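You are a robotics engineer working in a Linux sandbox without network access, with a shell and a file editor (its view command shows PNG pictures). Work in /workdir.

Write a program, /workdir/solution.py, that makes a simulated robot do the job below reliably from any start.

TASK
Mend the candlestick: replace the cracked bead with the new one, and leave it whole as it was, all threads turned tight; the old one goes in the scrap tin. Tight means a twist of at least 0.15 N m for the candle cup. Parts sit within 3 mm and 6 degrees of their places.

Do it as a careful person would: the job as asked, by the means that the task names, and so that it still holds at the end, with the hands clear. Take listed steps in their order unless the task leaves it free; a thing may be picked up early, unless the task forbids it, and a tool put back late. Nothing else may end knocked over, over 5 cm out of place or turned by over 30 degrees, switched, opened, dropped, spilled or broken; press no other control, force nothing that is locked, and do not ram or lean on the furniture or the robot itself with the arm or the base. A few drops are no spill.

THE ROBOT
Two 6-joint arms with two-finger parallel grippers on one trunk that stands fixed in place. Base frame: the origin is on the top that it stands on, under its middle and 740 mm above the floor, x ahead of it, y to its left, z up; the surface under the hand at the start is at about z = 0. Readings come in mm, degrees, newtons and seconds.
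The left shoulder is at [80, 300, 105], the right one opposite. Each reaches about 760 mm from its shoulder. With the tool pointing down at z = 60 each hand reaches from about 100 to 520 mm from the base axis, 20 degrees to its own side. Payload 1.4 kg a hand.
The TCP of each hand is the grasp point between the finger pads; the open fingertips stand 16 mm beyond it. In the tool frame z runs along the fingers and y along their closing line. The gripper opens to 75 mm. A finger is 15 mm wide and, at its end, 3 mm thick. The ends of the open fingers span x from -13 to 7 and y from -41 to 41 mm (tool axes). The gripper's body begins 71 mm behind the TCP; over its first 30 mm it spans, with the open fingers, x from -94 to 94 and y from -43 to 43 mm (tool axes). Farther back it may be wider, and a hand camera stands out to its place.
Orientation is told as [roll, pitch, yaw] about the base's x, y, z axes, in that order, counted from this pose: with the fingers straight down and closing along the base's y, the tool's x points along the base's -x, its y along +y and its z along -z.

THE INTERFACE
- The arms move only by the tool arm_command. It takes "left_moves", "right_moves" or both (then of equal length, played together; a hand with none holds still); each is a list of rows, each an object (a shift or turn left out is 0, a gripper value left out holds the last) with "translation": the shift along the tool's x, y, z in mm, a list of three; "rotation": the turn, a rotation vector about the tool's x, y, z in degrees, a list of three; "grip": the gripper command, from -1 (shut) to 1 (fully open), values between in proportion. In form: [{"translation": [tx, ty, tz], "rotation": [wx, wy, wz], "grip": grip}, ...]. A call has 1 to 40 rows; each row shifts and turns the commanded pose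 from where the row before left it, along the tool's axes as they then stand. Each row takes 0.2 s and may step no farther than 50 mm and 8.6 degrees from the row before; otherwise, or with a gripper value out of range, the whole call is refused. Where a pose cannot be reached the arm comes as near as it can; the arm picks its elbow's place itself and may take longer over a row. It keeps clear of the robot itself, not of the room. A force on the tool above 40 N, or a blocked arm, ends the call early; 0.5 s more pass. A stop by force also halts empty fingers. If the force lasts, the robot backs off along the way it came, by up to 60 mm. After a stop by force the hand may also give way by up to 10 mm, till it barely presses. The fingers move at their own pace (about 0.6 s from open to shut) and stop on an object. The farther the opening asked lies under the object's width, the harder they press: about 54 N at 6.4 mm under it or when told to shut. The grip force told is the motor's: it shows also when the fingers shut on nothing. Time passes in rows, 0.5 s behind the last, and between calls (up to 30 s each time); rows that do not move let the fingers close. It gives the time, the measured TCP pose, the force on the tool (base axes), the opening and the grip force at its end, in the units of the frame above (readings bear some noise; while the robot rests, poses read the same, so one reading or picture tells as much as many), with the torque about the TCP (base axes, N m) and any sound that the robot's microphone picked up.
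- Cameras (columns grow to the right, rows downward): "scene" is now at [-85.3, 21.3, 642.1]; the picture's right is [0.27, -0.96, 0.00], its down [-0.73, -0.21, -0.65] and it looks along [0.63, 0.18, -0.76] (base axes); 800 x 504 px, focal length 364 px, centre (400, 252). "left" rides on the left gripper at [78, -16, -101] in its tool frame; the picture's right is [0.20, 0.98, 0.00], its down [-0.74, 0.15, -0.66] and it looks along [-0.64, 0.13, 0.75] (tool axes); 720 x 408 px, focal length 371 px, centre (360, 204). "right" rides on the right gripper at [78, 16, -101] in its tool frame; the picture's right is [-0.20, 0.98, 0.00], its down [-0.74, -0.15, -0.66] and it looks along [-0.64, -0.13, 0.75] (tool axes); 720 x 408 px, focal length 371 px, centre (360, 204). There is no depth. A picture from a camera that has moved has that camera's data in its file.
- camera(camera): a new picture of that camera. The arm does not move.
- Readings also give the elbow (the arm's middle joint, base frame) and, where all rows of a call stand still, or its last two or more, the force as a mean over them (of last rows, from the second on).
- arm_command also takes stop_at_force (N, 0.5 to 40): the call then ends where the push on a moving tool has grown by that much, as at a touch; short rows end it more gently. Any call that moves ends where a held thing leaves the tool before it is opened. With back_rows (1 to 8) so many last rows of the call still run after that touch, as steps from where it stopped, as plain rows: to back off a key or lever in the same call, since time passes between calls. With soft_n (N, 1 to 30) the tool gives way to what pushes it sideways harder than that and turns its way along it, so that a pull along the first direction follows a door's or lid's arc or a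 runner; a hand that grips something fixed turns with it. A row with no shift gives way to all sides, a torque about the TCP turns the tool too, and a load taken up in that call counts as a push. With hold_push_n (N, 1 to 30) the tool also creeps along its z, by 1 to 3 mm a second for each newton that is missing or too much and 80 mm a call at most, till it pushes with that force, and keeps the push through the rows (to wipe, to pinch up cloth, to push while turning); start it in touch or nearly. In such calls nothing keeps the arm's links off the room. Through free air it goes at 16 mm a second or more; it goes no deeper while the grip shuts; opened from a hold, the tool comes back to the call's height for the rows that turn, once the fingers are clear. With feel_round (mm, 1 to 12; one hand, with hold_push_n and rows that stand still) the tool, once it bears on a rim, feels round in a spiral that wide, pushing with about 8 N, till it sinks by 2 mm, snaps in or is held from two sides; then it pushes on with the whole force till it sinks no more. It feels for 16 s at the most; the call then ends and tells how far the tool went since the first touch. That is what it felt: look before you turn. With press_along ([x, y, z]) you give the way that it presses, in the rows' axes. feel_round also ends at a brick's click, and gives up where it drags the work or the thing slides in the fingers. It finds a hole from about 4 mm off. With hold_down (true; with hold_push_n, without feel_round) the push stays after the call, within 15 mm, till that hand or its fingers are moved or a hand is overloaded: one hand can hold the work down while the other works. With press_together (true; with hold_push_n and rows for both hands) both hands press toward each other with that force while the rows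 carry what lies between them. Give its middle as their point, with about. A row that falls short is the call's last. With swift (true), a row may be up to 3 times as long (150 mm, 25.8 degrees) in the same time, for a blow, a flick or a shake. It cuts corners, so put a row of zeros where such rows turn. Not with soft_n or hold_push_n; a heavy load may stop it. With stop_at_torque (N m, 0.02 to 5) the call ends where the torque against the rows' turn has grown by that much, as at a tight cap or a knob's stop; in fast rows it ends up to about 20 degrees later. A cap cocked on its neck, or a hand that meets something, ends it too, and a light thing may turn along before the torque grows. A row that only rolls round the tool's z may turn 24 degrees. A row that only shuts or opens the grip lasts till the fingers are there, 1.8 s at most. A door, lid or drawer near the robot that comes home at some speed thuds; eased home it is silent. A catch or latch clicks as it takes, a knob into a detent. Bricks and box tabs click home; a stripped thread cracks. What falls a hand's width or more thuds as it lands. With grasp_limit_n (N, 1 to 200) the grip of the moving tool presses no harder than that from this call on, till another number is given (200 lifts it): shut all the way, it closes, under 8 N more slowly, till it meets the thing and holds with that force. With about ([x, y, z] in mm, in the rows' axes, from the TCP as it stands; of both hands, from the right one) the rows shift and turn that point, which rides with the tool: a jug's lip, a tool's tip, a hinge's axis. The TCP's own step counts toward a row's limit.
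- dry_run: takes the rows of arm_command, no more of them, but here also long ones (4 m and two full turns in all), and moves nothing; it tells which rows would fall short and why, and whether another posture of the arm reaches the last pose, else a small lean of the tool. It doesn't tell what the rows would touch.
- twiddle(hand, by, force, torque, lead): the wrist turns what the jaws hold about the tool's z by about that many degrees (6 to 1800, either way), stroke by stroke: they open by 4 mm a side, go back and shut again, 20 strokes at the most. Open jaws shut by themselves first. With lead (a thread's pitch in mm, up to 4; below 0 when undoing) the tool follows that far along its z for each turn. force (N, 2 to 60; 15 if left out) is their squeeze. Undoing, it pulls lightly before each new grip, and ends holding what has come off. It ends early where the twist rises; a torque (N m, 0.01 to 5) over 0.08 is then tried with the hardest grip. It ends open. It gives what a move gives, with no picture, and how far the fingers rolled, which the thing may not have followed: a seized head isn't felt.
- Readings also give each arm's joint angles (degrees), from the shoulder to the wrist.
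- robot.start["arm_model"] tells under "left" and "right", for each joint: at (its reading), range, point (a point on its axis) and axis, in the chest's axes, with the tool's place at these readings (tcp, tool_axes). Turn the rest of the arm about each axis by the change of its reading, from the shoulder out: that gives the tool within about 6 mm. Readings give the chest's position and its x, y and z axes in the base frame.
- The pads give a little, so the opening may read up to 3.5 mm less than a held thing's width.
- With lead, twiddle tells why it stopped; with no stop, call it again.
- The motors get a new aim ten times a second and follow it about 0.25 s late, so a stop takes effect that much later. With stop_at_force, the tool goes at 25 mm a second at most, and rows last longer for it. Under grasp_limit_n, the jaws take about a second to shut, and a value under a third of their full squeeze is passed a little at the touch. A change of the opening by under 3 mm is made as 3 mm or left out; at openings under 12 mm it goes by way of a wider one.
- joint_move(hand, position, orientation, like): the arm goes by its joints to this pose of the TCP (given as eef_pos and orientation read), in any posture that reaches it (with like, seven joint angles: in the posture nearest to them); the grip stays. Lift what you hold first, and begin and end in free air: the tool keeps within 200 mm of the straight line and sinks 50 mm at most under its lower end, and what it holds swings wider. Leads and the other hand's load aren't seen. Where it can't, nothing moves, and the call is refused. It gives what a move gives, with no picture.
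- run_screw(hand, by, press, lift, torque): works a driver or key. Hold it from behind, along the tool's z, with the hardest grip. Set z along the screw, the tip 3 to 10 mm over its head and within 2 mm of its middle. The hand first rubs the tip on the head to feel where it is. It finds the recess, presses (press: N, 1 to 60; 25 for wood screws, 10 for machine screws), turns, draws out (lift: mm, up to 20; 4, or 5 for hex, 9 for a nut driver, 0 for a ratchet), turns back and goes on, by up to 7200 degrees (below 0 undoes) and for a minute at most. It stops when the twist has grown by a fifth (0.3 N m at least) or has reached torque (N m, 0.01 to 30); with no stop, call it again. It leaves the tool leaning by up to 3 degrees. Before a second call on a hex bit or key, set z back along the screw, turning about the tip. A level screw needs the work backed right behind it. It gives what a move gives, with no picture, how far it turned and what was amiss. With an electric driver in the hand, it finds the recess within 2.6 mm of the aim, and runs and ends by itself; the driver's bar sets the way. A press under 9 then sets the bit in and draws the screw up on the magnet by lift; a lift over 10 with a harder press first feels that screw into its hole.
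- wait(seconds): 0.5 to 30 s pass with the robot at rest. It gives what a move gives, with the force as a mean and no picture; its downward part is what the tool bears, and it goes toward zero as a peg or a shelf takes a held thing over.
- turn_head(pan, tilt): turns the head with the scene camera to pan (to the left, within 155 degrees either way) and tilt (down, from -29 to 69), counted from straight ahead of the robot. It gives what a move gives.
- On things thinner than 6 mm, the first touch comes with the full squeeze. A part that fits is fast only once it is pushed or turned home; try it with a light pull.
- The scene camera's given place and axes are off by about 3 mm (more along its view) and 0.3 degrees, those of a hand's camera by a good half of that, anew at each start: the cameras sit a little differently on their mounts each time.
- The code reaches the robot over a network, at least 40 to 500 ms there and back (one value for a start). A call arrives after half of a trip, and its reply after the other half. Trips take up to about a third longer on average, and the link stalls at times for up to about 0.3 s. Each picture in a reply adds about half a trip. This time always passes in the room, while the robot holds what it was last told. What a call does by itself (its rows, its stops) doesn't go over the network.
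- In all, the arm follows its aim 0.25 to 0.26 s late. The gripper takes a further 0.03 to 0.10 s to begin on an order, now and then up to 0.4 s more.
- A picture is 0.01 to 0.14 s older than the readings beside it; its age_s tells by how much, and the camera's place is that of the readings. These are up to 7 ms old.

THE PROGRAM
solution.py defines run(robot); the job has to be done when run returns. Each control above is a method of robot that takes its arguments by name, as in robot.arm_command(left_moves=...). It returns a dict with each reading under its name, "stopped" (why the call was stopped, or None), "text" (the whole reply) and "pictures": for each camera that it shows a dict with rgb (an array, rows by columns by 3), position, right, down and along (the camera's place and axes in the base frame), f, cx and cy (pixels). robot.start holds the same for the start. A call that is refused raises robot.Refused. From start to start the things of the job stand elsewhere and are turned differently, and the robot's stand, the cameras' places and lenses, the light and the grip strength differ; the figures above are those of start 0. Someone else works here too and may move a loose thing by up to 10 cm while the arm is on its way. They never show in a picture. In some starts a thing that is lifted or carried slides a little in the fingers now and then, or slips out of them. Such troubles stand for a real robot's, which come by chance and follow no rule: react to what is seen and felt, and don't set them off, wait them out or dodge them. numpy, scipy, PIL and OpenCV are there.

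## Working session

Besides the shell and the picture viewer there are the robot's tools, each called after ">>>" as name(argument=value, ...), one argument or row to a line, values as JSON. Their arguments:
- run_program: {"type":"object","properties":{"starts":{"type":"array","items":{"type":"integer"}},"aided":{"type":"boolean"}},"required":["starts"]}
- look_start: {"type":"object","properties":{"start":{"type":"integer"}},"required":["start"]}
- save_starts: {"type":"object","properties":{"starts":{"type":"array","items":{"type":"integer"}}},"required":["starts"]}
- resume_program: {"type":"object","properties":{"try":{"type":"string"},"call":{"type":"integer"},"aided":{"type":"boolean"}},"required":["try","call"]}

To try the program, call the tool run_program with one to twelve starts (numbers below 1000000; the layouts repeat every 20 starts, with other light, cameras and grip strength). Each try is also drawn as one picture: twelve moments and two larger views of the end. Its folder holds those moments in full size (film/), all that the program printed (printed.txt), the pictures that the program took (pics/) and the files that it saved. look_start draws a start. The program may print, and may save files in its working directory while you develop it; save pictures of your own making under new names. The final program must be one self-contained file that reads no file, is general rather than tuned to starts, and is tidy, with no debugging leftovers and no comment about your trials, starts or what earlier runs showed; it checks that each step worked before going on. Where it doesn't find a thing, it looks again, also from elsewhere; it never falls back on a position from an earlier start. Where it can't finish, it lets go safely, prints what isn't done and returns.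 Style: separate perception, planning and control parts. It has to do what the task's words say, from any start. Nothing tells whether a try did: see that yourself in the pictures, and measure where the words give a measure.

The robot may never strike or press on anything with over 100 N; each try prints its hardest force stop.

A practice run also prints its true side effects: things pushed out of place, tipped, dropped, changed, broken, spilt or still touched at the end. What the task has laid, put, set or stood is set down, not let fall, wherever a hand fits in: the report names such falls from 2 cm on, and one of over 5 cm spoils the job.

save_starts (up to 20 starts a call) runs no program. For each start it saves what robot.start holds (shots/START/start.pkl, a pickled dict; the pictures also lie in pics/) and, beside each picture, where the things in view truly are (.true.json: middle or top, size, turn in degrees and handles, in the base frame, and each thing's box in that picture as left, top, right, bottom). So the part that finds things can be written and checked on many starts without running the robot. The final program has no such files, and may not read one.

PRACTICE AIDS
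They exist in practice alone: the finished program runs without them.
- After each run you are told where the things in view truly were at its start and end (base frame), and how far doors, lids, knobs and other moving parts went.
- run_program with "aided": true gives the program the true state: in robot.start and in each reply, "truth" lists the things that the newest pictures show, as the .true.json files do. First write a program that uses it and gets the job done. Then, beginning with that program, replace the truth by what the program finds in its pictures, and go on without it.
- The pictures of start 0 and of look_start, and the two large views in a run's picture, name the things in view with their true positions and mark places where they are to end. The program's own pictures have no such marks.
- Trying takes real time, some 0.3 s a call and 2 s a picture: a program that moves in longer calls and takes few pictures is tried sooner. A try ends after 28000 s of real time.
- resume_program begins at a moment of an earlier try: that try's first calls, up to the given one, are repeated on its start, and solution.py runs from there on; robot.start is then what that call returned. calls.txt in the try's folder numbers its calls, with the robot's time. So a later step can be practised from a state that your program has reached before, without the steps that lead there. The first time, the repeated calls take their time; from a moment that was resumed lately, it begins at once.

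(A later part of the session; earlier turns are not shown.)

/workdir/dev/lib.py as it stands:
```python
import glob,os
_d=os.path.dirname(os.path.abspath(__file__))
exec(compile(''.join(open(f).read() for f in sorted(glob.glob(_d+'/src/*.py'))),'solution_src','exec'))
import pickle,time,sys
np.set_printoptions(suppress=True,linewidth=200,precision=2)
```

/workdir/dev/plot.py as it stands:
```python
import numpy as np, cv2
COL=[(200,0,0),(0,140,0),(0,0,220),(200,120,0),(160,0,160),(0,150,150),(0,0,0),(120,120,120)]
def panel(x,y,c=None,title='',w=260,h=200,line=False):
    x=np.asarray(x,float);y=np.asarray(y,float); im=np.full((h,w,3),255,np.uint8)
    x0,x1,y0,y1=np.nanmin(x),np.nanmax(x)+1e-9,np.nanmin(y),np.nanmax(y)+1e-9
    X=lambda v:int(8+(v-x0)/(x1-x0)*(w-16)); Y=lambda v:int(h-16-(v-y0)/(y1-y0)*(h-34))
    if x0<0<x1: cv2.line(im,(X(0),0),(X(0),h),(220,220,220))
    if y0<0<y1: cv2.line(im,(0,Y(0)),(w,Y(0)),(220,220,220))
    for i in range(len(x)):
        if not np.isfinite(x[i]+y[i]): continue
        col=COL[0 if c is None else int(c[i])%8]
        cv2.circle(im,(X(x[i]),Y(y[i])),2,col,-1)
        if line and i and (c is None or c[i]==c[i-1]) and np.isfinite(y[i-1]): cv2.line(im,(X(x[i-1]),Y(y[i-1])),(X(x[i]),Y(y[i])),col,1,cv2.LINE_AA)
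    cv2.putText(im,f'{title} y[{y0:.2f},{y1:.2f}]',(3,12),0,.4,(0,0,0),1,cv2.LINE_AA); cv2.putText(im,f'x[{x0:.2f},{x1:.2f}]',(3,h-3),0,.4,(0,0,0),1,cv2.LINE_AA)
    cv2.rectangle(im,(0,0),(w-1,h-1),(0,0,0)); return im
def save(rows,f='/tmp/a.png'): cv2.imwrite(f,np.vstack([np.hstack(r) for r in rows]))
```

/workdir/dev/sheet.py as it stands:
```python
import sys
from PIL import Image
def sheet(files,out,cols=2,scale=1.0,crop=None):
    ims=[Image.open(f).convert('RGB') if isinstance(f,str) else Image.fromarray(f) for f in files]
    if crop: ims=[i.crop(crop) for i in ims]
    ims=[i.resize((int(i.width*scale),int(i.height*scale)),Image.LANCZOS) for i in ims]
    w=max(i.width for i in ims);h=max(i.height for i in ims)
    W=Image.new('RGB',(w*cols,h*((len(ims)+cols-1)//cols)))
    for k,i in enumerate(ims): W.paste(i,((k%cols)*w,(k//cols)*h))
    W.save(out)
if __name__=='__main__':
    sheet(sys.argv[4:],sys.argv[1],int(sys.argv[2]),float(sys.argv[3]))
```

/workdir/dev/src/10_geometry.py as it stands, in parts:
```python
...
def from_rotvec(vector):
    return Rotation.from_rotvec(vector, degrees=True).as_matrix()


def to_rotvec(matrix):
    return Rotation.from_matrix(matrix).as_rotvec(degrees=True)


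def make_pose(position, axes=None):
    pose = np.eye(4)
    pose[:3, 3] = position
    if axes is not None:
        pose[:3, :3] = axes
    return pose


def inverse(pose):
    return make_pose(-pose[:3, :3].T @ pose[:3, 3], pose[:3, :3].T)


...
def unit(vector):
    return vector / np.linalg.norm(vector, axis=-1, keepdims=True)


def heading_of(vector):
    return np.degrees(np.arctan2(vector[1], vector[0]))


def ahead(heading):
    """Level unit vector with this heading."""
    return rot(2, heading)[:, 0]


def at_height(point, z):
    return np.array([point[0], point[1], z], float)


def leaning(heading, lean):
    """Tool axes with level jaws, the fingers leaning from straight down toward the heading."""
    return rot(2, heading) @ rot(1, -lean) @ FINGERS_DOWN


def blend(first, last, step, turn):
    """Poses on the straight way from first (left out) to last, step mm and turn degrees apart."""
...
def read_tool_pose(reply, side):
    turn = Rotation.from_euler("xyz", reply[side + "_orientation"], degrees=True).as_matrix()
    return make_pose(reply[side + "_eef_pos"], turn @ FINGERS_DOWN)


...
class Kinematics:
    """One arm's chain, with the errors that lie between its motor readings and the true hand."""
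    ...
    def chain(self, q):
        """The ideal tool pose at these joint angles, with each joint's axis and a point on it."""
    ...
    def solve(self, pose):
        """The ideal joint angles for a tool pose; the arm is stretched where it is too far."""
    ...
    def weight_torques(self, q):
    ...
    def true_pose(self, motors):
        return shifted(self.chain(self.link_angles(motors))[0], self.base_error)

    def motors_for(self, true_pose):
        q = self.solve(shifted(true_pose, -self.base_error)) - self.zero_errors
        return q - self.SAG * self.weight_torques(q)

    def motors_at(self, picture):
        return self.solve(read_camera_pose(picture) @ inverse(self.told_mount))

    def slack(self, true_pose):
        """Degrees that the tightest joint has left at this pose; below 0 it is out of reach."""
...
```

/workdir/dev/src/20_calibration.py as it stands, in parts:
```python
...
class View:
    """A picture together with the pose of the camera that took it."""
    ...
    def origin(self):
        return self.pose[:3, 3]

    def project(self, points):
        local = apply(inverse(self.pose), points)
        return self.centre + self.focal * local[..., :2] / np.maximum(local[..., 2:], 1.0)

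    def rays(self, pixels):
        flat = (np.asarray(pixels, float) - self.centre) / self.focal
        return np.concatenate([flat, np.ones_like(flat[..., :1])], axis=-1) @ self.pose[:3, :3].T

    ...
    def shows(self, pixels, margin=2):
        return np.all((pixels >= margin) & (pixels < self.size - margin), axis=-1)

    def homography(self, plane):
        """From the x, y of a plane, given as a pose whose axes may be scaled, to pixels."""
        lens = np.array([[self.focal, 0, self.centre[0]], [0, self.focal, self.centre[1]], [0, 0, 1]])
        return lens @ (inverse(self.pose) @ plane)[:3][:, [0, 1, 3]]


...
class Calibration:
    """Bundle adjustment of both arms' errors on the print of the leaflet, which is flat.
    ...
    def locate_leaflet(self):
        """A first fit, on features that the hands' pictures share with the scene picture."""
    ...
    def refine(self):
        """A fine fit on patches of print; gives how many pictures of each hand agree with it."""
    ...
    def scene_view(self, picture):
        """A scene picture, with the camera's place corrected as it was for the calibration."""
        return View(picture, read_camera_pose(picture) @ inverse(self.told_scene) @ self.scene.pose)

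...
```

```bash
cd /workdir/dev; mkdir -p exp; cat > exp/hand0.py <<'EOF'
import pickle,time
np.set_printoptions(suppress=True,linewidth=200,precision=2)
LOG=[]
class Hand:
    def __init__(s,robot,side,arm=None):
        s.robot,s.side=robot,side; s.arm=arm or Kinematics(side,robot.start); s.reply=robot.start
        s.aim=read_tool_pose(robot.start,side); s.lag=np.zeros(6)
    def motors(s): return s.arm.solve(read_tool_pose(s.reply,s.side))
    def pose(s): return s.arm.true_pose(s.motors())
    def send(s,qs,grip=None,**kw):
        rows=[]
        for q in qs:
            P=s.arm.chain(q)[0]; d=inverse(s.aim)@P; s.aim=P
            rows.append({'translation':d[:3,3].tolist(),'rotation':to_rotvec(d[:3,:3]).tolist(),**({} if grip is None else {'grip':grip})})
        for i in range(0,len(rows),40):
            s.reply=s.robot.arm_command(**{s.side+'_moves':rows[i:i+40]},**kw)
            if s.reply['stopped']: print('STOP',s.reply['stopped'])
        LOG.append((s.side,np.array(qs),s.motors(),s.reply['time']))
        return s.reply
    def swing(s,P,step=30,turn=6,**kw):
        a=s.arm.solve(s.aim); b=s.arm.motors_for(P)
        if s.arm.slack(P)<0: print('unreachable',P[:3,3],b)
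        ps=[s.arm.chain(a+(b-a)*t)[0] for t in np.linspace(0,1,11)]
        n=int(np.ceil(max(max(np.linalg.norm(u[:3,3]-v[:3,3])/step,np.linalg.norm(to_rotvec(u[:3,:3].T@v[:3,:3]))/turn) for u,v in zip(ps,ps[1:]))*10+1e-6))
        return s.send([a+(b-a)*k/n for k in range(1,n+1)],**kw)
    def line(s,P,step=15,turn=4,**kw):
        return s.send([s.arm.motors_for(p) for p in blend(s.arm.true_pose(s.arm.solve(s.aim)),P,step,turn)],**kw)
    def picture(s): return s.robot.camera(camera=s.side)['pictures'][s.side]
    def view(s):
        p=s.picture(); v=View(p,s.arm.true_pose(s.arm.motors_at(p))@s.arm.mount); v.tool=v.pose@inverse(s.arm.mount); return v
def calibrate(robot,H):
    for s,h in H.items():
        sg=h.arm.sign
        h.line(make_pose(h.pose()[:3,3]+[-60,0,50],leaning(0,18)),25,6)
        h.swing(make_pose([290,330*sg,270],leaning(0,42)))
    robot.turn_head(pan=5,tilt=50)
    cal=Calibration({s:h.arm for s,h in H.items()},robot.camera(camera='scene')['pictures']['scene'])
    T=np.array([550,60,130.])
    looks=[(300,330,255,0,30,0),(230,200,290,25,40,20),(330,230,270,-25,35,-20),(250,60,260,-10,30,20),(330,20,300,20,45,0),(260,-40,280,15,35,-25),(220,120,330,-25,42,0),(350,120,250,0,28,25),(250,260,300,-20,45,-25),(300,350,270,20,40,15)]
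    for s,h in H.items():
        sg=h.arm.sign
        for x,y,z,da,lean,roll in looks:
            p=np.array([x,y*sg,z]); P=make_pose(p,leaning(heading_of(T-p)+da*sg,lean)@rot(2,roll))
            while h.arm.slack(P)<2 and lean<60: lean+=3; P=make_pose(p,leaning(heading_of(T-p)+da*sg,lean)@rot(2,roll))
            h.swing(P); h.send([h.arm.solve(h.aim)]); cal.add(s,h.picture())
    print(cal.locate_leaflet(),cal.refine(),cal.refine(),cal.errors,cal.leaflet[:3,3])
    return cal
def thing(r,name): return [t for t in r['truth'] if t['name']==name]
EOF
cat > exp/e3.py <<'EOF'
def run(robot):
    H={s:Hand(robot,s) for s in('left','right')}; L,R=H['left'],H['right']
    cal=calibrate(robot,H); out={'cal':cal.errors,'stick':[],'grip':[],'truth':robot.start['truth']}
    c=np.array(thing(robot.start,'candlestick foot')[0]['centre'])
    for h in (L,R):
        b=heading_of(c-h.arm.base)
        for da in(-35,0,35) if h is L else (0,25):
            for z,back,lean in((230,50,35),(180,45,50),(125,40,45),(70,45,50),(45,60,48),(130,70,30),(240,60,40)):
                P=make_pose(at_height(c,z)-ahead(b+da)*back,leaning(b+da,lean))
                if h.arm.slack(P)<2: continue
                if da==-35 and z<100: continue
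                (h.swing if z>220 else h.line)(P); h.send([h.arm.solve(h.aim)]); v=h.view(); out['stick'].append((h.side,v.rgb,v.pose,v.focal))
        h.swing(make_pose([290,330*h.arm.sign,270],leaning(0,42)))
    robot.turn_head(pan=0,tilt=50)
    for hd,lean,roll in((90,50,0),(90,90,0),(45,60,0),(20,60,0),(90,60,60),(90,60,-60),(60,90,90),(60,90,-90),(90,90,40),(90,90,-40)):
        P=make_pose([130,70,400],leaning(hd,lean)@rot(2,roll))
        if R.arm.slack(P)<2: print('skip',hd,lean,roll); continue
        R.swing(P); R.send([R.arm.solve(R.aim)])
        v=cal.scene_view(robot.camera(camera='scene')['pictures']['scene']); out['grip'].append((v.rgb,v.pose,v.focal,R.pose()))
    out['log']=LOG
    pickle.dump(out,open('log.pkl','wb'))
EOF
cat src/10*.py src/20*.py exp/hand0.py exp/e3.py > ../solution.py
```

```text
(no output)
```

>>> run_program(
  starts=[17],
  aided=true,
)

```text
start 17: the program ran to its end; ended at 263 s after 189 calls; force stops 2, the hardest at 40 N; side effects: none; picture: runs/005_start17/film.png
truly, at the start (base frame, mm): candlestick foot middle [280.0, 71.0, 85.0], turned -61.0 degrees; new bead middle [303.0, 229.0, 22.0], turned -80.0 degrees; silver collar middle [280.0, 71.0, 70.0], turned -61.0 degrees; silver baluster middle [280.0, 71.0, 96.0], turned -61.0 degrees; silver collar middle [280.0, 71.0, 122.0], turned -61.0 degrees; drip pan middle [280.0, 71.0, 155.0], turned -61.0 degrees; candle cup middle [280.0, 71.0, 180.0], turned -61.0 degrees; cracked bead middle [280.0, 71.0, 50.0], turned -61.0 degrees; stick tin top [322.0, -234.0, 4.0], turned -65.0 degrees; scrap tin middle [322.0, -234.0, 14.0], turned -65.0 degrees; black bead pad middle [303.0, 229.0, 4.0], turned -80.0 degrees; candlestick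 leaflet middle [566.0, 67.0, 133.0], turned -108.0 degrees
truly, at the end (base frame, mm): candlestick foot middle [303.0, 47.0, 85.0], turned -49.0 degrees; new bead middle [303.0, 229.0, 22.0], turned -80.0 degrees; silver collar middle [304.0, 47.0, 70.0], turned -49.0 degrees; silver baluster middle [304.0, 47.0, 96.0], turned -49.0 degrees; silver collar middle [304.0, 48.0, 122.0], turned -49.0 degrees; jasper bead middle [304.0, 48.0, 138.0], turned -49.0 degrees; drip pan middle [304.0, 48.0, 155.0], turned -49.0 degrees; candle cup middle [303.0, 47.0, 180.0], turned -46.0 degrees; cracked bead middle [304.0, 47.0, 50.0], turned -49.0 degrees; stick tin top [322.0, -234.0, 4.0], turned -65.0 degrees; black bead pad middle [303.0, 229.0, 4.0], turned -80.0 degrees; scrap tin middle [322.0, -234.0, 14.0], turned -65.0 degrees; candlestick leaflet middle [566.0, 67.0, 133.0], turned -108.0 degrees
unreachable [330.  20. 300.] [ 64.26  43.06  13.58 130.66 150.06  99.08]
unreachable [260. -40. 280.] [ 78.11  50.37  13.59 150.88 145.16 155.91]
unreachable [250. 260. 300.] [-28.36 -21.85  91.77  96.27  30.57 -49.4 ]
unreachable [ 300. -330.  255.] [-37.31  -6.54  90.91 103.25  29.95 -99.24]
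unreachable [ 330. -230.  270.] [ -12.68   -4.59   86.96   98.13   27.61 -111.05]
unreachable [260.  40. 280.] [ 78.51  45.13  13.56 119.84 152.39  64.07]
unreachable [ 250. -260.  300.] [ -28.28  -17.97   89.24  117.29   30.02 -125.18]
True {'left': np.int64(10), 'right': np.int64(9)} {'left': np.int64(10), 'right': np.int64(9)} {'left': array([-0.02,  0.1 ,  0.29,  0.64,  0.76, -1.18, -6.37, -8.11, -4.67,  1.87, -0.94, -0.49, -0.11,  0.04, -0.05]), 'right': array([ 0.55,  0.52, -0.19,  0.86,  1.  , -1.77, -6.59, -3.69, -2.01, -1.97,  0.97,  2.88, -0.13, -0.03,  0.08])} [543.94  68.04 137.14]
STOP stopped in row 2 (left hand): the force on the tool passed its limit at 40 N (the readings are from after the stop); the commanded pose is now the measured one
STOP stopped in row 2 (left hand): the force on the tool passed its limit at 40 N (the readings are from after the stop); the commanded pose is now the measured one
skip 90 50 0
skip 45 60 0
skip 20 60 0
```

```bash
cd /workdir/dev; cat > t3.py <<'EOF'
from lib import *
from sheet import sheet
o=pickle.load(open('../runs/005_start17/log.pkl','rb'))
st=pickle.load(open('../shots/17/start.pkl','rb')); K=Kinematics('left',st)
for i,(s,qs,m,t) in enumerate(o['log']):
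    if s=='left' and abs(qs[-1]-m).max()>3 and t>80: print(i,t,len(qs),K.chain(qs[-1])[0][:3,3],K.chain(m)[0][:3,3],qs[-1],m-qs[-1])
print(len(o['stick']))
sheet([x[1][::-1,::-1].copy() for x in o['stick']][:20],'/tmp/a.png',5,.42)
sheet([x[0] for x in o['grip']][:6],'/tmp/b.png',3,.6)
EOF
python3 t3.py
```

```text
44 103.7 9 [279.26 124.38 240.48] [292.7 107.6 174.3] [ 28.33  -9.64  89.52  75.61  61.85 -46.04] [ 8.96  8.39  4.94 -7.59 17.81 21.78]
45 104.8 1 [279.26 124.38 240.48] [292.4 107.3 174.2] [ 28.33  -9.64  89.52  75.61  61.85 -46.04] [ 9.04  8.37  4.98 -7.61 17.8  21.76]
46 107.0 4 [280.56 119.78 191.7 ] [280.7 109.2 123.2] [ 21.05 -19.88 114.8   52.79  47.36 -47.02] [ 11.6    4.46   7.42 -10.49  21.79  21.68]
47 108.0 1 [280.56 119.78 191.7 ] [280.7 109.2 122.9] [ 21.05 -19.88 114.8   52.79  47.36 -47.02] [ 11.63   4.54   7.4  -10.46  21.85  21.68]
48 110.1 4 [282.07 114.17 136.54] [291.5  95.  103.3] [ 24.9  -17.82 123.85  43.32  52.99 -45.47] [  8.44   3.86   3.37 -11.17  15.21  19.76]
49 111.2 1 [282.07 114.17 136.54] [291.5  95.  103.2] [ 24.9  -17.82 123.85  43.32  52.99 -45.47] [  8.44   3.86   3.39 -11.19  15.21  19.76]
50 113.4 4 [277.74 143.41 140.16] [283.2 114.5 108.6] [ 27.22 -13.68 114.58  58.76  65.22 -48.77] [  8.08   4.8    2.93 -10.65  10.19  21.51]
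51 114.5 1 [277.74 143.41 140.16] [283.4 114.9 108.7] [ 27.22 -13.68 114.58  58.76  65.22 -48.77] [  8.03   4.85   2.84 -10.53  10.25  21.53]
52 116.6 4 [277.74 134.53 250.66] [287.7 113.7 178.4] [ 23.47 -12.37  90.79  75.86  56.11 -49.29] [ 11.89   6.37   7.94 -10.68  20.45  23.63]
53 117.7 1 [277.74 134.53 250.66] [287.8 113.7 178.6] [ 23.47 -12.37  90.79  75.86  56.11 -49.29] [ 11.85   6.32   7.97 -10.73  20.39  23.61]
54 120.3 7 [252.1  110.31 240.57] [266.   85.3 166.9] [ 43.35 -19.24  98.32  64.35  87.6   -1.13] [ 7.34 16.41 -0.29  0.93 14.9  18.24]
55 121.4 1 [252.1  110.31 240.57] [266.   85.3 167. ] [ 43.35 -19.24  98.32  64.35  87.6   -1.13] [ 7.34 16.41 -0.32  0.95 14.9  18.24]
56 123.6 4 [255.73 106.6  192.12] [266.6  90.6 119.9] [ 42.78 -35.1  126.33  37.21  86.62  -1.  ] [10.39 18.26 -1.53  0.92 21.28 16.6 ]
57 124.6 1 [255.73 106.6  192.12] [266.6  90.9 119.6] [ 42.78 -35.1  126.33  37.21  86.62  -1.  ] [10.41 18.25 -1.45  0.89 21.38 16.63]
58 126.8 4 [259.91 102.29 136.86] [285.4  72.  107.3] [ 43.09 -30.82 134.12  30.12  87.05  -1.  ] [ 8.93 14.6  -3.72 -5.58 19.98 16.65]
59 127.8 1 [259.91 102.29 136.86] [286.1  71.6 107.3] [ 43.09 -30.82 134.12  30.12  87.05  -1.  ] [ 8.87 14.62 -3.62 -5.91 19.97 16.62]
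60 130.0 4 [256.83 105.57  82.11] [274.9  81.3  51.7] [ 42.78 -34.59 151.32  11.7   86.62  -1.  ] [10.56 16.45 -3.7  -6.86 21.96 16.61]
61 131.1 1 [256.83 105.57  82.11] [274.8  81.5  51.5] [ 42.78 -34.59 151.32  11.7   86.62  -1.  ] [10.48 16.44 -3.7  -6.79 21.81 16.51]
62 132.9 2 [246.71 116.17  56.74] [261.8  97.6  24.5] [ 42.57 -35.48 156.31   9.63  86.54  -1.23] [10.64 18.19 -4.84 -5.15 21.65 17.31]
63 133.9 1 [246.71 116.17  56.74] [261.6  97.8  24.3] [ 42.57 -35.48 156.31   9.63  86.54  -1.23] [10.69 18.24 -4.89 -5.01 21.76 17.39]
64 136.4 6 [239.32 123.74 140.23] [247.  102.8  99.6] [ 43.27 -24.16 122.92  49.69  87.77  -1.33] [ 7.53 14.01 -2.94 -0.51 13.86 19.26]
65 137.5 1 [239.32 123.74 140.23] [246.9 102.9  99.8] [ 43.27 -24.16 122.92  49.69  87.77  -1.33] [ 7.57 14.09 -3.08 -0.32 13.93 19.32]
66 139.7 4 [245.02 117.69 250.83] [271.   77.  208.6] [ 42.98 -24.87 101.47  61.86  87.17  -1.26] [ 9.38 14.55 -3.04 -1.79 18.15 19.16]
67 140.7 1 [245.02 117.69 250.83] [271.1  77.1 208.6] [ 42.98 -24.87 101.47  61.86  87.17  -1.26] [ 9.35 14.55 -3.04 -1.8  18.13 19.13]
68 143.5 7 [237.53  83.67 239.51] [270.   46.8 199.8] [ 59.22 -11.37  91.18  73.51 114.65  43.53] [  0.44  19.53 -11.51   7.57   6.61  17.58]
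69 144.5 1 [237.53  83.67 239.51] [270.   46.6 199.6] [ 59.22 -11.37  91.18  73.51 114.65  43.53] [  0.53  19.61 -11.53   7.61   6.76  17.71]
70 146.6 4 [242.48  82.15 190.08] [273.3  51.5 147.7] [ 66.26 -22.53 117.02  49.62 128.38  43.83] [ -0.68  23.68 -13.2   10.45   7.26  19.12]
71 147.7 1 [242.48  82.15 190.08] [272.9  51.9 147.3] [ 66.26 -22.53 117.02  49.62 128.38  43.83] [ -0.68  23.64 -13.11  10.5    7.19  19.12]
72 149.8 4 [247.98  80.41 135.16] [275.7  55.1 102.1] [ 62.52 -20.08 125.8   40.69 122.96  42.67] [  0.72  21.74 -13.2    9.45   9.    19.2 ]
73 150.9 1 [247.98  80.41 135.16] [275.7  55.2 102. ] [ 62.52 -20.08 125.8   40.69 122.96  42.67] [  0.77  21.8  -13.2    9.51   9.15  19.32]
74 153.0 4 [243.12  80.71  79.97] [276.6  51.6  57.2] [ 66.26 -20.41 141.    23.52 128.38  43.83] [  0.5   23.55 -15.86   9.43  11.23  20.02]
75 154.0 1 [243.12  80.71  79.97] [276.5  51.6  57.1] [ 66.26 -20.41 141.    23.52 128.38  43.83] [  0.51  23.49 -15.76   9.29  11.2   19.89]
76 156.0 2 [228.27  83.3   54.52] [260.2  53.2  32.2] [ 68.56 -19.03 144.82  21.74 128.22  47.47] [ -0.11  23.7  -16.44   9.67   9.43  19.94]
77 157.1 1 [228.27  83.3   54.52] [260.2  53.2  32.1] [ 68.56 -19.03 144.82  21.74 128.22  47.47] [ -0.12  23.65 -16.35   9.52   9.4   19.79]
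78 159.6 6 [218.49  86.24 139.39] [247.2  48.3 114.7] [ 60.28 -15.49 116.12  57.09 111.6   46.19] [  1.98  18.16 -11.21   4.71   8.43  19.4 ]
79 160.7 1 [218.49  86.24 139.39] [247.4  48.8 114.7] [ 60.28 -15.49 116.12  57.09 111.6   46.19] [  1.87  18.23 -11.3    4.89   8.38  19.46]
80 162.9 4 [227.44  85.76 249.39] [255.4  42.  224.2] [ 63.9  -14.57  92.81  73.25 120.2   46.37] [  2.01  19.71 -13.43   9.57   8.79  20.84]
81 163.9 1 [227.44  85.76 249.39] [255.2  42.3 224.3] [ 63.9  -14.57  92.81  73.25 120.2   46.37] [  2.03  19.69 -13.43   9.65   8.81  20.82]
82 167.3 10 [299.7  335.47 280.68] [252.6 299.7 277.7] [-13.55 -26.13  95.19  68.2   80.15  -8.99] [30.24 -7.09  2.91  8.41 35.16 32.83]
33
```

View /tmp/a.png

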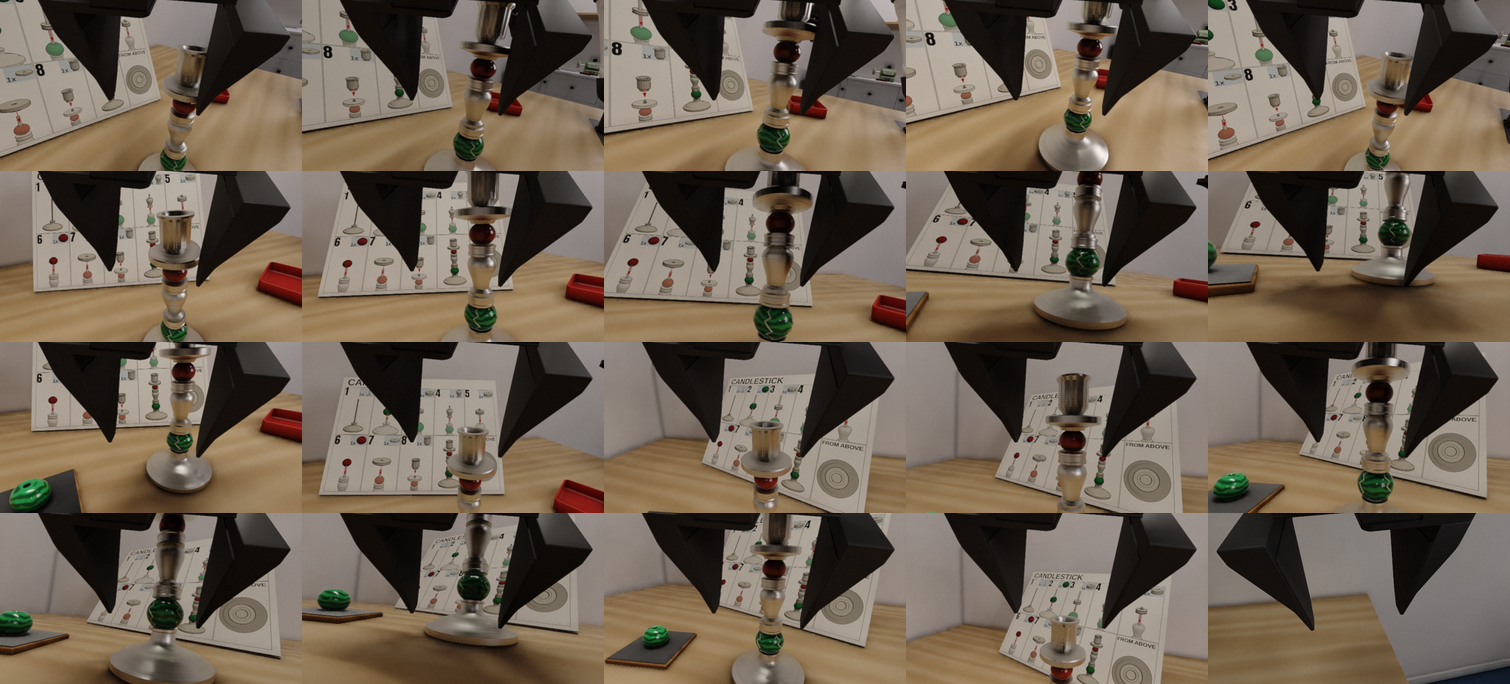

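View /tmp/b.png

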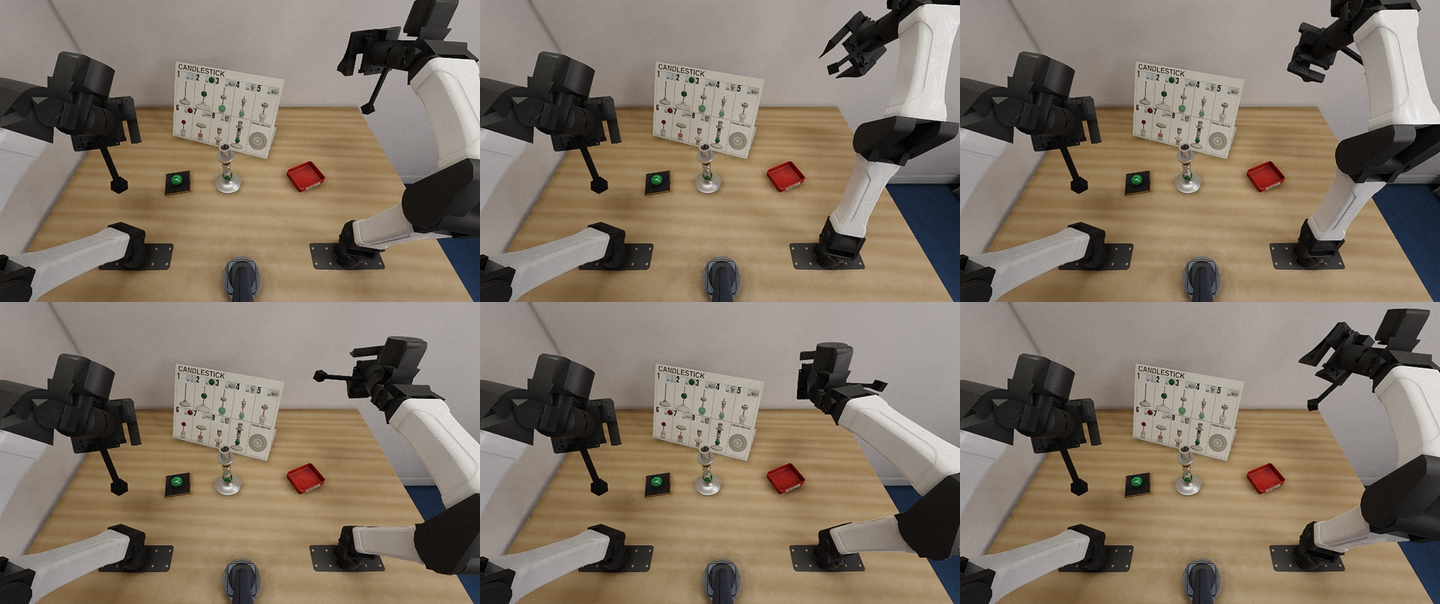

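```bash
cd /workdir/dev; python3 - <<'EOF'
import re
s=open('exp/hand0.py').read()
s=s.replace("""            if s.reply['stopped']: print('STOP',s.reply['stopped'])
""","""            if s.reply['stopped']:
                print('STOP',s.reply['stopped']); s.aim=read_tool_pose(s.reply,s.side); break
            e=s.motors()-qs[min(i+39,len(qs)-1)]
            if abs(e).max()>3: print('OFF',e,s.reply['text']); s.aim=read_tool_pose(s.reply,s.side); break
""")
a=s.index("    looks=["); b=s.index("    print(cal.locate")
s=s[:a]+"""    for s,h in H.items():
        sg=h.arm.sign; rng=np.random.default_rng(3); looks=[]
        for y in np.linspace(330,20,10):
            while True:
                p=np.array([rng.uniform(220,350),y*sg,rng.uniform(255,320)])
                P=make_pose(p,leaning(heading_of(T-p)+rng.uniform(-25,25),rng.uniform(25,48))@rot(2,rng.uniform(-25,25)))
                if h.arm.slack(P)>4: break
            h.swing(P); h.send([h.arm.solve(h.aim)]); cal.add(s,h.picture())
        h.swing(make_pose([290,330*sg,270],leaning(0,42)))
"""+s[b:]
open('exp/hand0.py','w').write(s)
s=open('exp/e3.py').read()
s=s.replace("""    out['log']=LOG""","""    R.swing(make_pose([290,-330,270],leaning(0,42)))
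    n0=len(LOG)
    for P in (make_pose([250,150,260],leaning(-40,45)),make_pose([280,420,120],leaning(25,45)),make_pose([420,450,120],leaning(25,45))):
        L.swing(P); q0=L.arm.solve(L.aim)
        for d in [1]*4+[-1]*8+[1]*4+[.3]*8+[-.3]*12:
            q0=q0+d*np.array([.3,.3,.3,.6,.6,.6]); L.send([q0])
    out['n0']=n0
    out['log']=LOG""").replace("(90,50,0),(90,90,0),(45,60,0),(20,60,0),","(90,65,0),(90,90,0),(50,80,0),(120,80,0),")
open('exp/e3.py','w').write(s)
EOF
cat src/10*.py src/20*.py exp/hand0.py exp/e3.py > ../solution.py
```

```text
(no output)
```

>>> run_program(
  starts=[17],
  aided=true,
)

```text
start 17: the program ran to its end; ended at 409 s after 312 calls; force stops 0; side effects: none; picture: runs/006_start17/film.png
truly, at the start (base frame, mm): candlestick foot middle [280.0, 71.0, 85.0], turned -61.0 degrees; new bead middle [303.0, 229.0, 22.0], turned -80.0 degrees; silver collar middle [280.0, 71.0, 70.0], turned -61.0 degrees; silver baluster middle [280.0, 71.0, 96.0], turned -61.0 degrees; silver collar middle [280.0, 71.0, 122.0], turned -61.0 degrees; drip pan middle [280.0, 71.0, 155.0], turned -61.0 degrees; candle cup middle [280.0, 71.0, 180.0], turned -61.0 degrees; cracked bead middle [280.0, 71.0, 50.0], turned -61.0 degrees; stick tin top [322.0, -234.0, 4.0], turned -65.0 degrees; scrap tin middle [322.0, -234.0, 14.0], turned -65.0 degrees; black bead pad middle [303.0, 229.0, 4.0], turned -80.0 degrees; candlestick leaflet middle [566.0, 67.0, 133.0], turned -108.0 degrees
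truly, at the end (base frame, mm): candlestick foot middle [280.0, 71.0, 85.0], turned -61.0 degrees; new bead middle [303.0, 229.0, 22.0], turned -80.0 degrees; silver collar middle [280.0, 71.0, 70.0], turned -61.0 degrees; silver baluster middle [280.0, 71.0, 96.0], turned -61.0 degrees; silver collar middle [280.0, 71.0, 122.0], turned -61.0 degrees; jasper bead middle [280.0, 71.0, 138.0], turned -61.0 degrees; drip pan middle [280.0, 71.0, 155.0], turned -61.0 degrees; candle cup middle [280.0, 71.0, 180.0], turned -61.0 degrees; cracked bead middle [280.0, 71.0, 50.0], turned -61.0 degrees; stick tin top [322.0, -234.0, 4.0], turned -65.0 degrees; scrap tin middle [322.0, -234.0, 14.0], turned -65.0 degrees; black bead pad middle [303.0, 229.0, 4.0], turned -80.0 degrees; candlestick leaflet middle [566.0, 67.0, 133.0], turned -108.0 degrees
True {'left': np.int64(10), 'right': np.int64(10)} {'left': np.int64(10), 'right': np.int64(10)} {'left': array([-0.05,  0.22,  0.08,  0.77,  0.81, -1.29, -7.47, -6.15, -4.11,  1.52, -0.86,  0.1 ,  0.03,  0.17,  0.08]), 'right': array([ 0.37,  0.73, -0.15,  0.7 ,  0.78, -1.69, -6.99, -1.7 , -3.05, -1.25,  0.78,  2.  , -0.03,  0.09,  0.15])} [546.92  71.56 142.3 ]
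```

```bash
cd /workdir/dev; cat > t3.py <<'EOF'
from lib import *
from sheet import sheet
from plot import *
o=pickle.load(open('../runs/006_start17/log.pkl','rb'))
st=pickle.load(open('../shots/17/start.pkl','rb')); K={s:Kinematics(s,st) for s in('left','right')}
L=o['log']; n0=o['n0']; rows=[]
for b in range(3):
    seg=L[n0+b*37:n0+(b+1)*37]; c=np.array([x[1][-1] for x in seg]); m=np.array([x[2] for x in seg])
    rows.append([panel(c[:,j]-c[0,j],m[:,j]-c[0,j],None,f'j{j} meas vs cmd',line=True) for j in range(6)])
D=[]
for a,b in zip(L[:n0],L[1:n0]):
    if len(a[1])>1 and len(b[1])==1 and a[0]==b[0]: D.append((a[1][-1]-a[1][-2],a[2]-a[1][-1],b[2]-a[1][-1],K[a[0]].weight_torques(a[1][-1]),np.full(6,a[0]=='left')))
D=np.array(D)
rows.append([panel(D[:,0,j],D[:,2,j],D[:,4,j],f'j{j} lag vs speed') for j in range(6)])
rows.append([panel(D[:,3,j],D[:,2,j],(D[:,0,j]>0)*1,f'j{j} lag vs grav') for j in range(6)])
print((D[:,2]-D[:,1]).std(0))
save(rows)
EOF
python3 t3.py
```

```text
[0.05 0.04 0.07 0.06 0.07 0.06]
```

View /tmp/a.png

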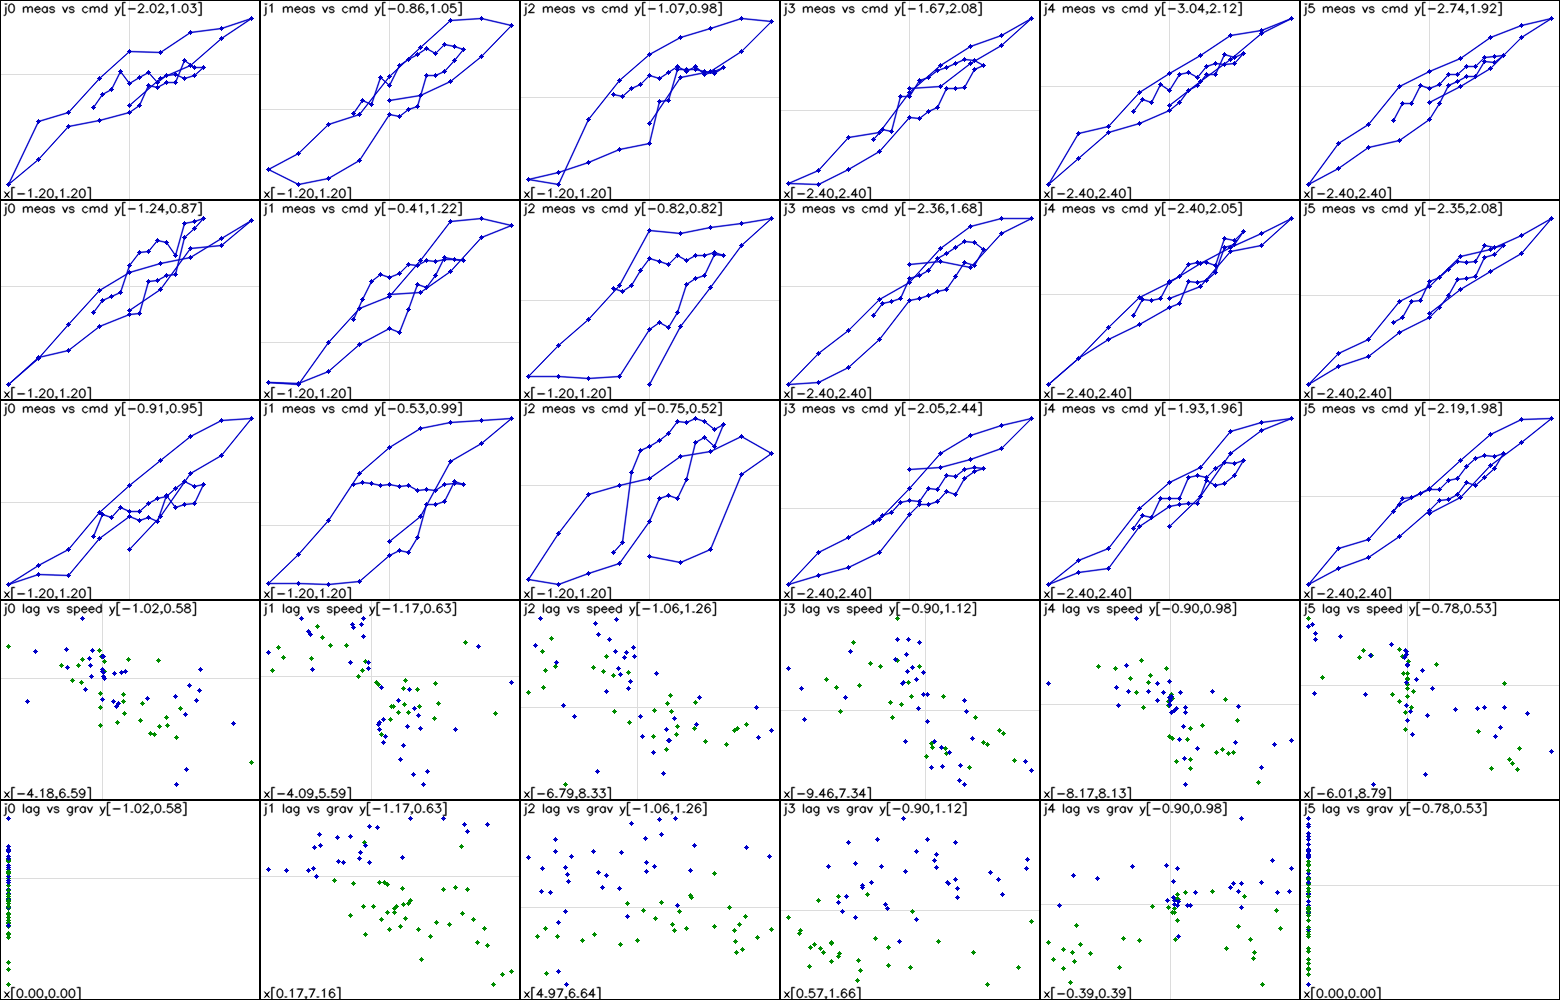

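```bash
cd /workdir/dev; cat > t4.py <<'EOF'
from lib import *
from sheet import sheet
o=pickle.load(open('../runs/006_start17/log.pkl','rb'))
def mk(rgb,pose,f): return View({'rgb':rgb,'f':f,'cx':rgb.shape[1]/2,'cy':rgb.shape[0]/2},pose)
def unwarp(v,plane,x0,x1,y0,y1,sc):
    P=plane@make_pose([x0,y0,0],np.eye(3)/sc)
    im=cv2.warpPerspective(v.rgb,v.homography(P),(int((x1-x0)*sc),int((y1-y0)*sc)),flags=cv2.WARP_INVERSE_MAP|cv2.INTER_CUBIC)
    return im
if __name__=='__main__':
    ims=[]
    for rgb,pose,f,T in o['grip']:
        v=mk(rgb,pose,f); d=T[:3,:3].T@unit(T[:3,3]-60*T[:3,2]-v.origin)
        side=abs(d[1])>abs(d[0])
        plane=T@make_pose([0,0,0] if side else [-44,0,0],np.array([[1,0,0],[0,0,1],[0,-1,0]]).T if side else np.array([[0,1,0],[0,0,1],[1,0,0]]).T)
        im=unwarp(v,plane,-120,120,-170,40,1.6); im=(255*(im/255.)**.55).astype(np.uint8)
        for k in range(-100,101,20): cv2.line(im,(int((k+120)*1.6),0),(int((k+120)*1.6),400),(255,255,0) if k==0 else (90,130,200),1)
        for k in range(-160,41,20): cv2.line(im,(0,int((k+170)*1.6)),(400,int((k+170)*1.6)),(255,255,0) if k==0 else (90,130,200),1)
        cv2.putText(im,('xz ' if side else 'yz ')+str(d),(5,15),0,.5,(255,0,0)); ims.append(im)
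    sheet(ims[:8],'/tmp/a.png',4)
EOF
python3 t4.py
```

```text
(no output)
```

View /tmp/a.png

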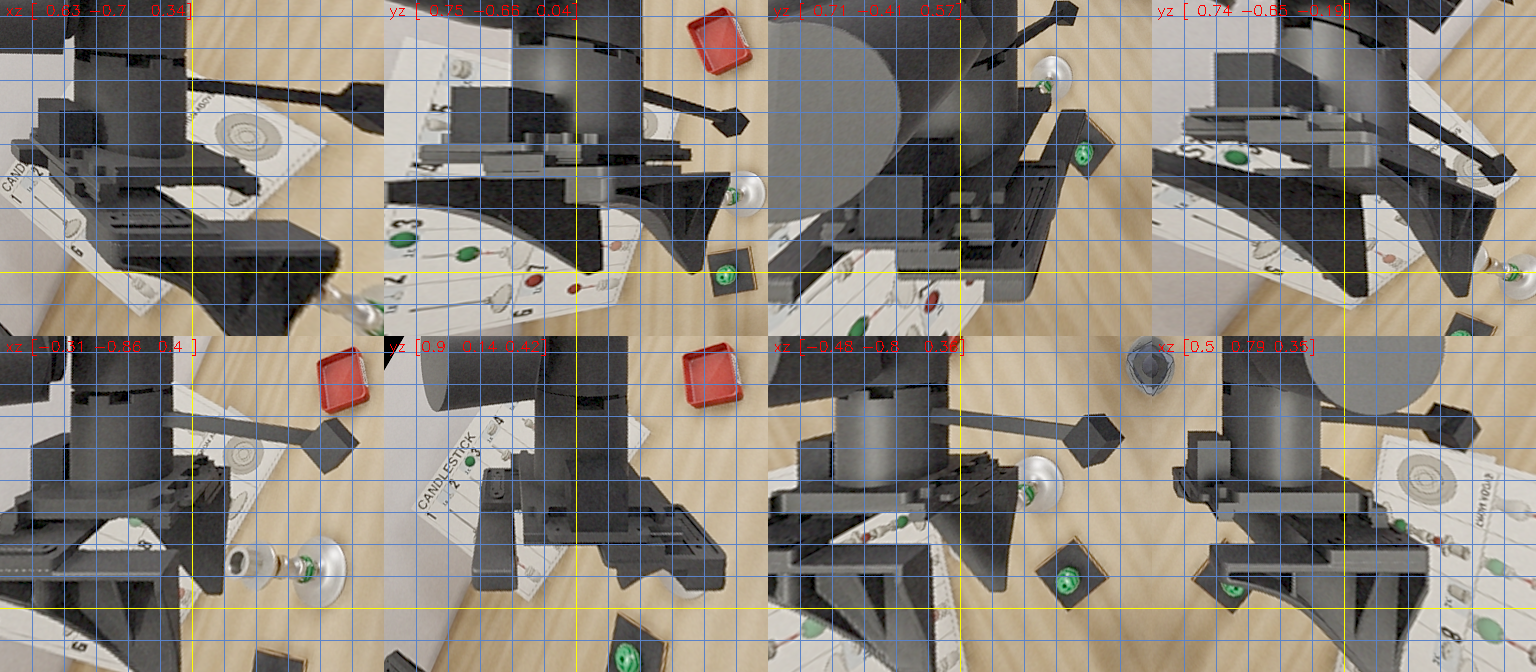

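```bash
cd /workdir/dev; cat > t5.py <<'EOF'
from t4 import *
V=[mk(*x[1:]) for x in o['stick']]
def blob(v,kind):
    h=cv2.cvtColor(cv2.GaussianBlur(v.rgb,(0,0),1),cv2.COLOR_RGB2HSV).astype(int)
    m=((h[...,0]<9)|(h[...,0]>172))&(h[...,1]>140)
    n,lab,stt,cen=cv2.connectedComponentsWithStats(m.astype(np.uint8))
    u=v.project([280,71,138.]); k=1+np.argmin(np.linalg.norm(cen[1:]-u,axis=1)+1000*(stt[1:,4]<800)) if n>1 else 0
    return cen[k] if k and np.linalg.norm(cen[k]-u)<30 and v.shows(cen[k],45) else None
A=np.zeros((3,3));b=np.zeros(3)
for v in V:
    u=blob(v,'r')
    if u is None: continue
    d=unit(v.rays(u)); M=np.eye(3)-np.outer(d,d); A+=M; b+=M@v.origin
c=np.linalg.solve(A,b); print(c); c[2]-=138
print([(i,round(v.origin[2]-c[2])) for i,v in enumerate(V)])
def prof(v,z0,z1,w,sc):
    f=unit(at_height(c-v.origin,0)); plane=make_pose(c,np.array([np.cross(f,UP),-UP,f]).T)
    im=unwarp(v,plane,-w,w,-z1,-z0,sc); im=(255*(im/255.)**.7).astype(np.uint8)
    for z in range(z0,z1,5):
        y=int((z1-z)*sc); cv2.line(im,(0,y),(14 if z%10 else 24,y),(255,255,0)); 
        if z%10==0: cv2.putText(im,str(z),(26,y+4),0,.4,(255,255,0))
    for x in range(-w,w,5): cv2.line(im,(int((x+w)*sc),0),(int((x+w)*sc),8 if x%10 else 16),(255,255,0))
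    return im
if __name__=='__main__':
    ims=[prof(V[i],z0,z0+85,w,9) for i,z0,w in((int(sys.argv[1]),120,30),(int(sys.argv[2]),50,25),(int(sys.argv[3]),-10,50))]
    cv2.imwrite('/tmp/a.png',np.hstack(ims)[...,::-1])
    ims=[]
    for v,s in((V[5],1),(V[-1],-1)):
        K=Kinematics('left' if s>0 else 'right',pickle.load(open('../shots/17/start.pkl','rb'))); e=o['cal']['left' if s>0 else 'right']
        v2=mk(v.rgb,K.told_mount@make_pose(e[9:12],from_rotvec(e[12:])),v.focal)
        im=unwarp(v2,make_pose([0,37.5*s,0],np.array([[1,0,0],[0,0,1],[0,-1,0]]).T),-70,30,-60,30,5); im=(255*(im/255.)**.4).astype(np.uint8)
        for k in range(0,101,10): cv2.line(im,(k*5,0),(k*5,600),(255,255,0) if k==70 else (90,130,200),1); cv2.line(im,(0,k*5),(600,k*5),(255,255,0) if k==60 else (90,130,200),1)
        ims.append(im)
    cv2.imwrite('/tmp/b.png',np.hstack(ims)[...,::-1])
EOF
python3 t5.py 7 8 9
```

```text
[271.07  69.35 131.07]
[(0, 273), (1, 191), (2, 149), (3, 183), (4, 270), (5, 273), (6, 191), (7, 150), (8, 83), (9, 62), (10, 182), (11, 269), (12, 274), (13, 192), (14, 147), (15, 83), (16, 61), (17, 183), (18, 272), (19, 274), (20, 191), (21, 151), (22, 82), (23, 64), (24, 183), (25, 271), (26, 274), (27, 190), (28, 149), (29, 86), (30, 65), (31, 184), (32, 268)]
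```

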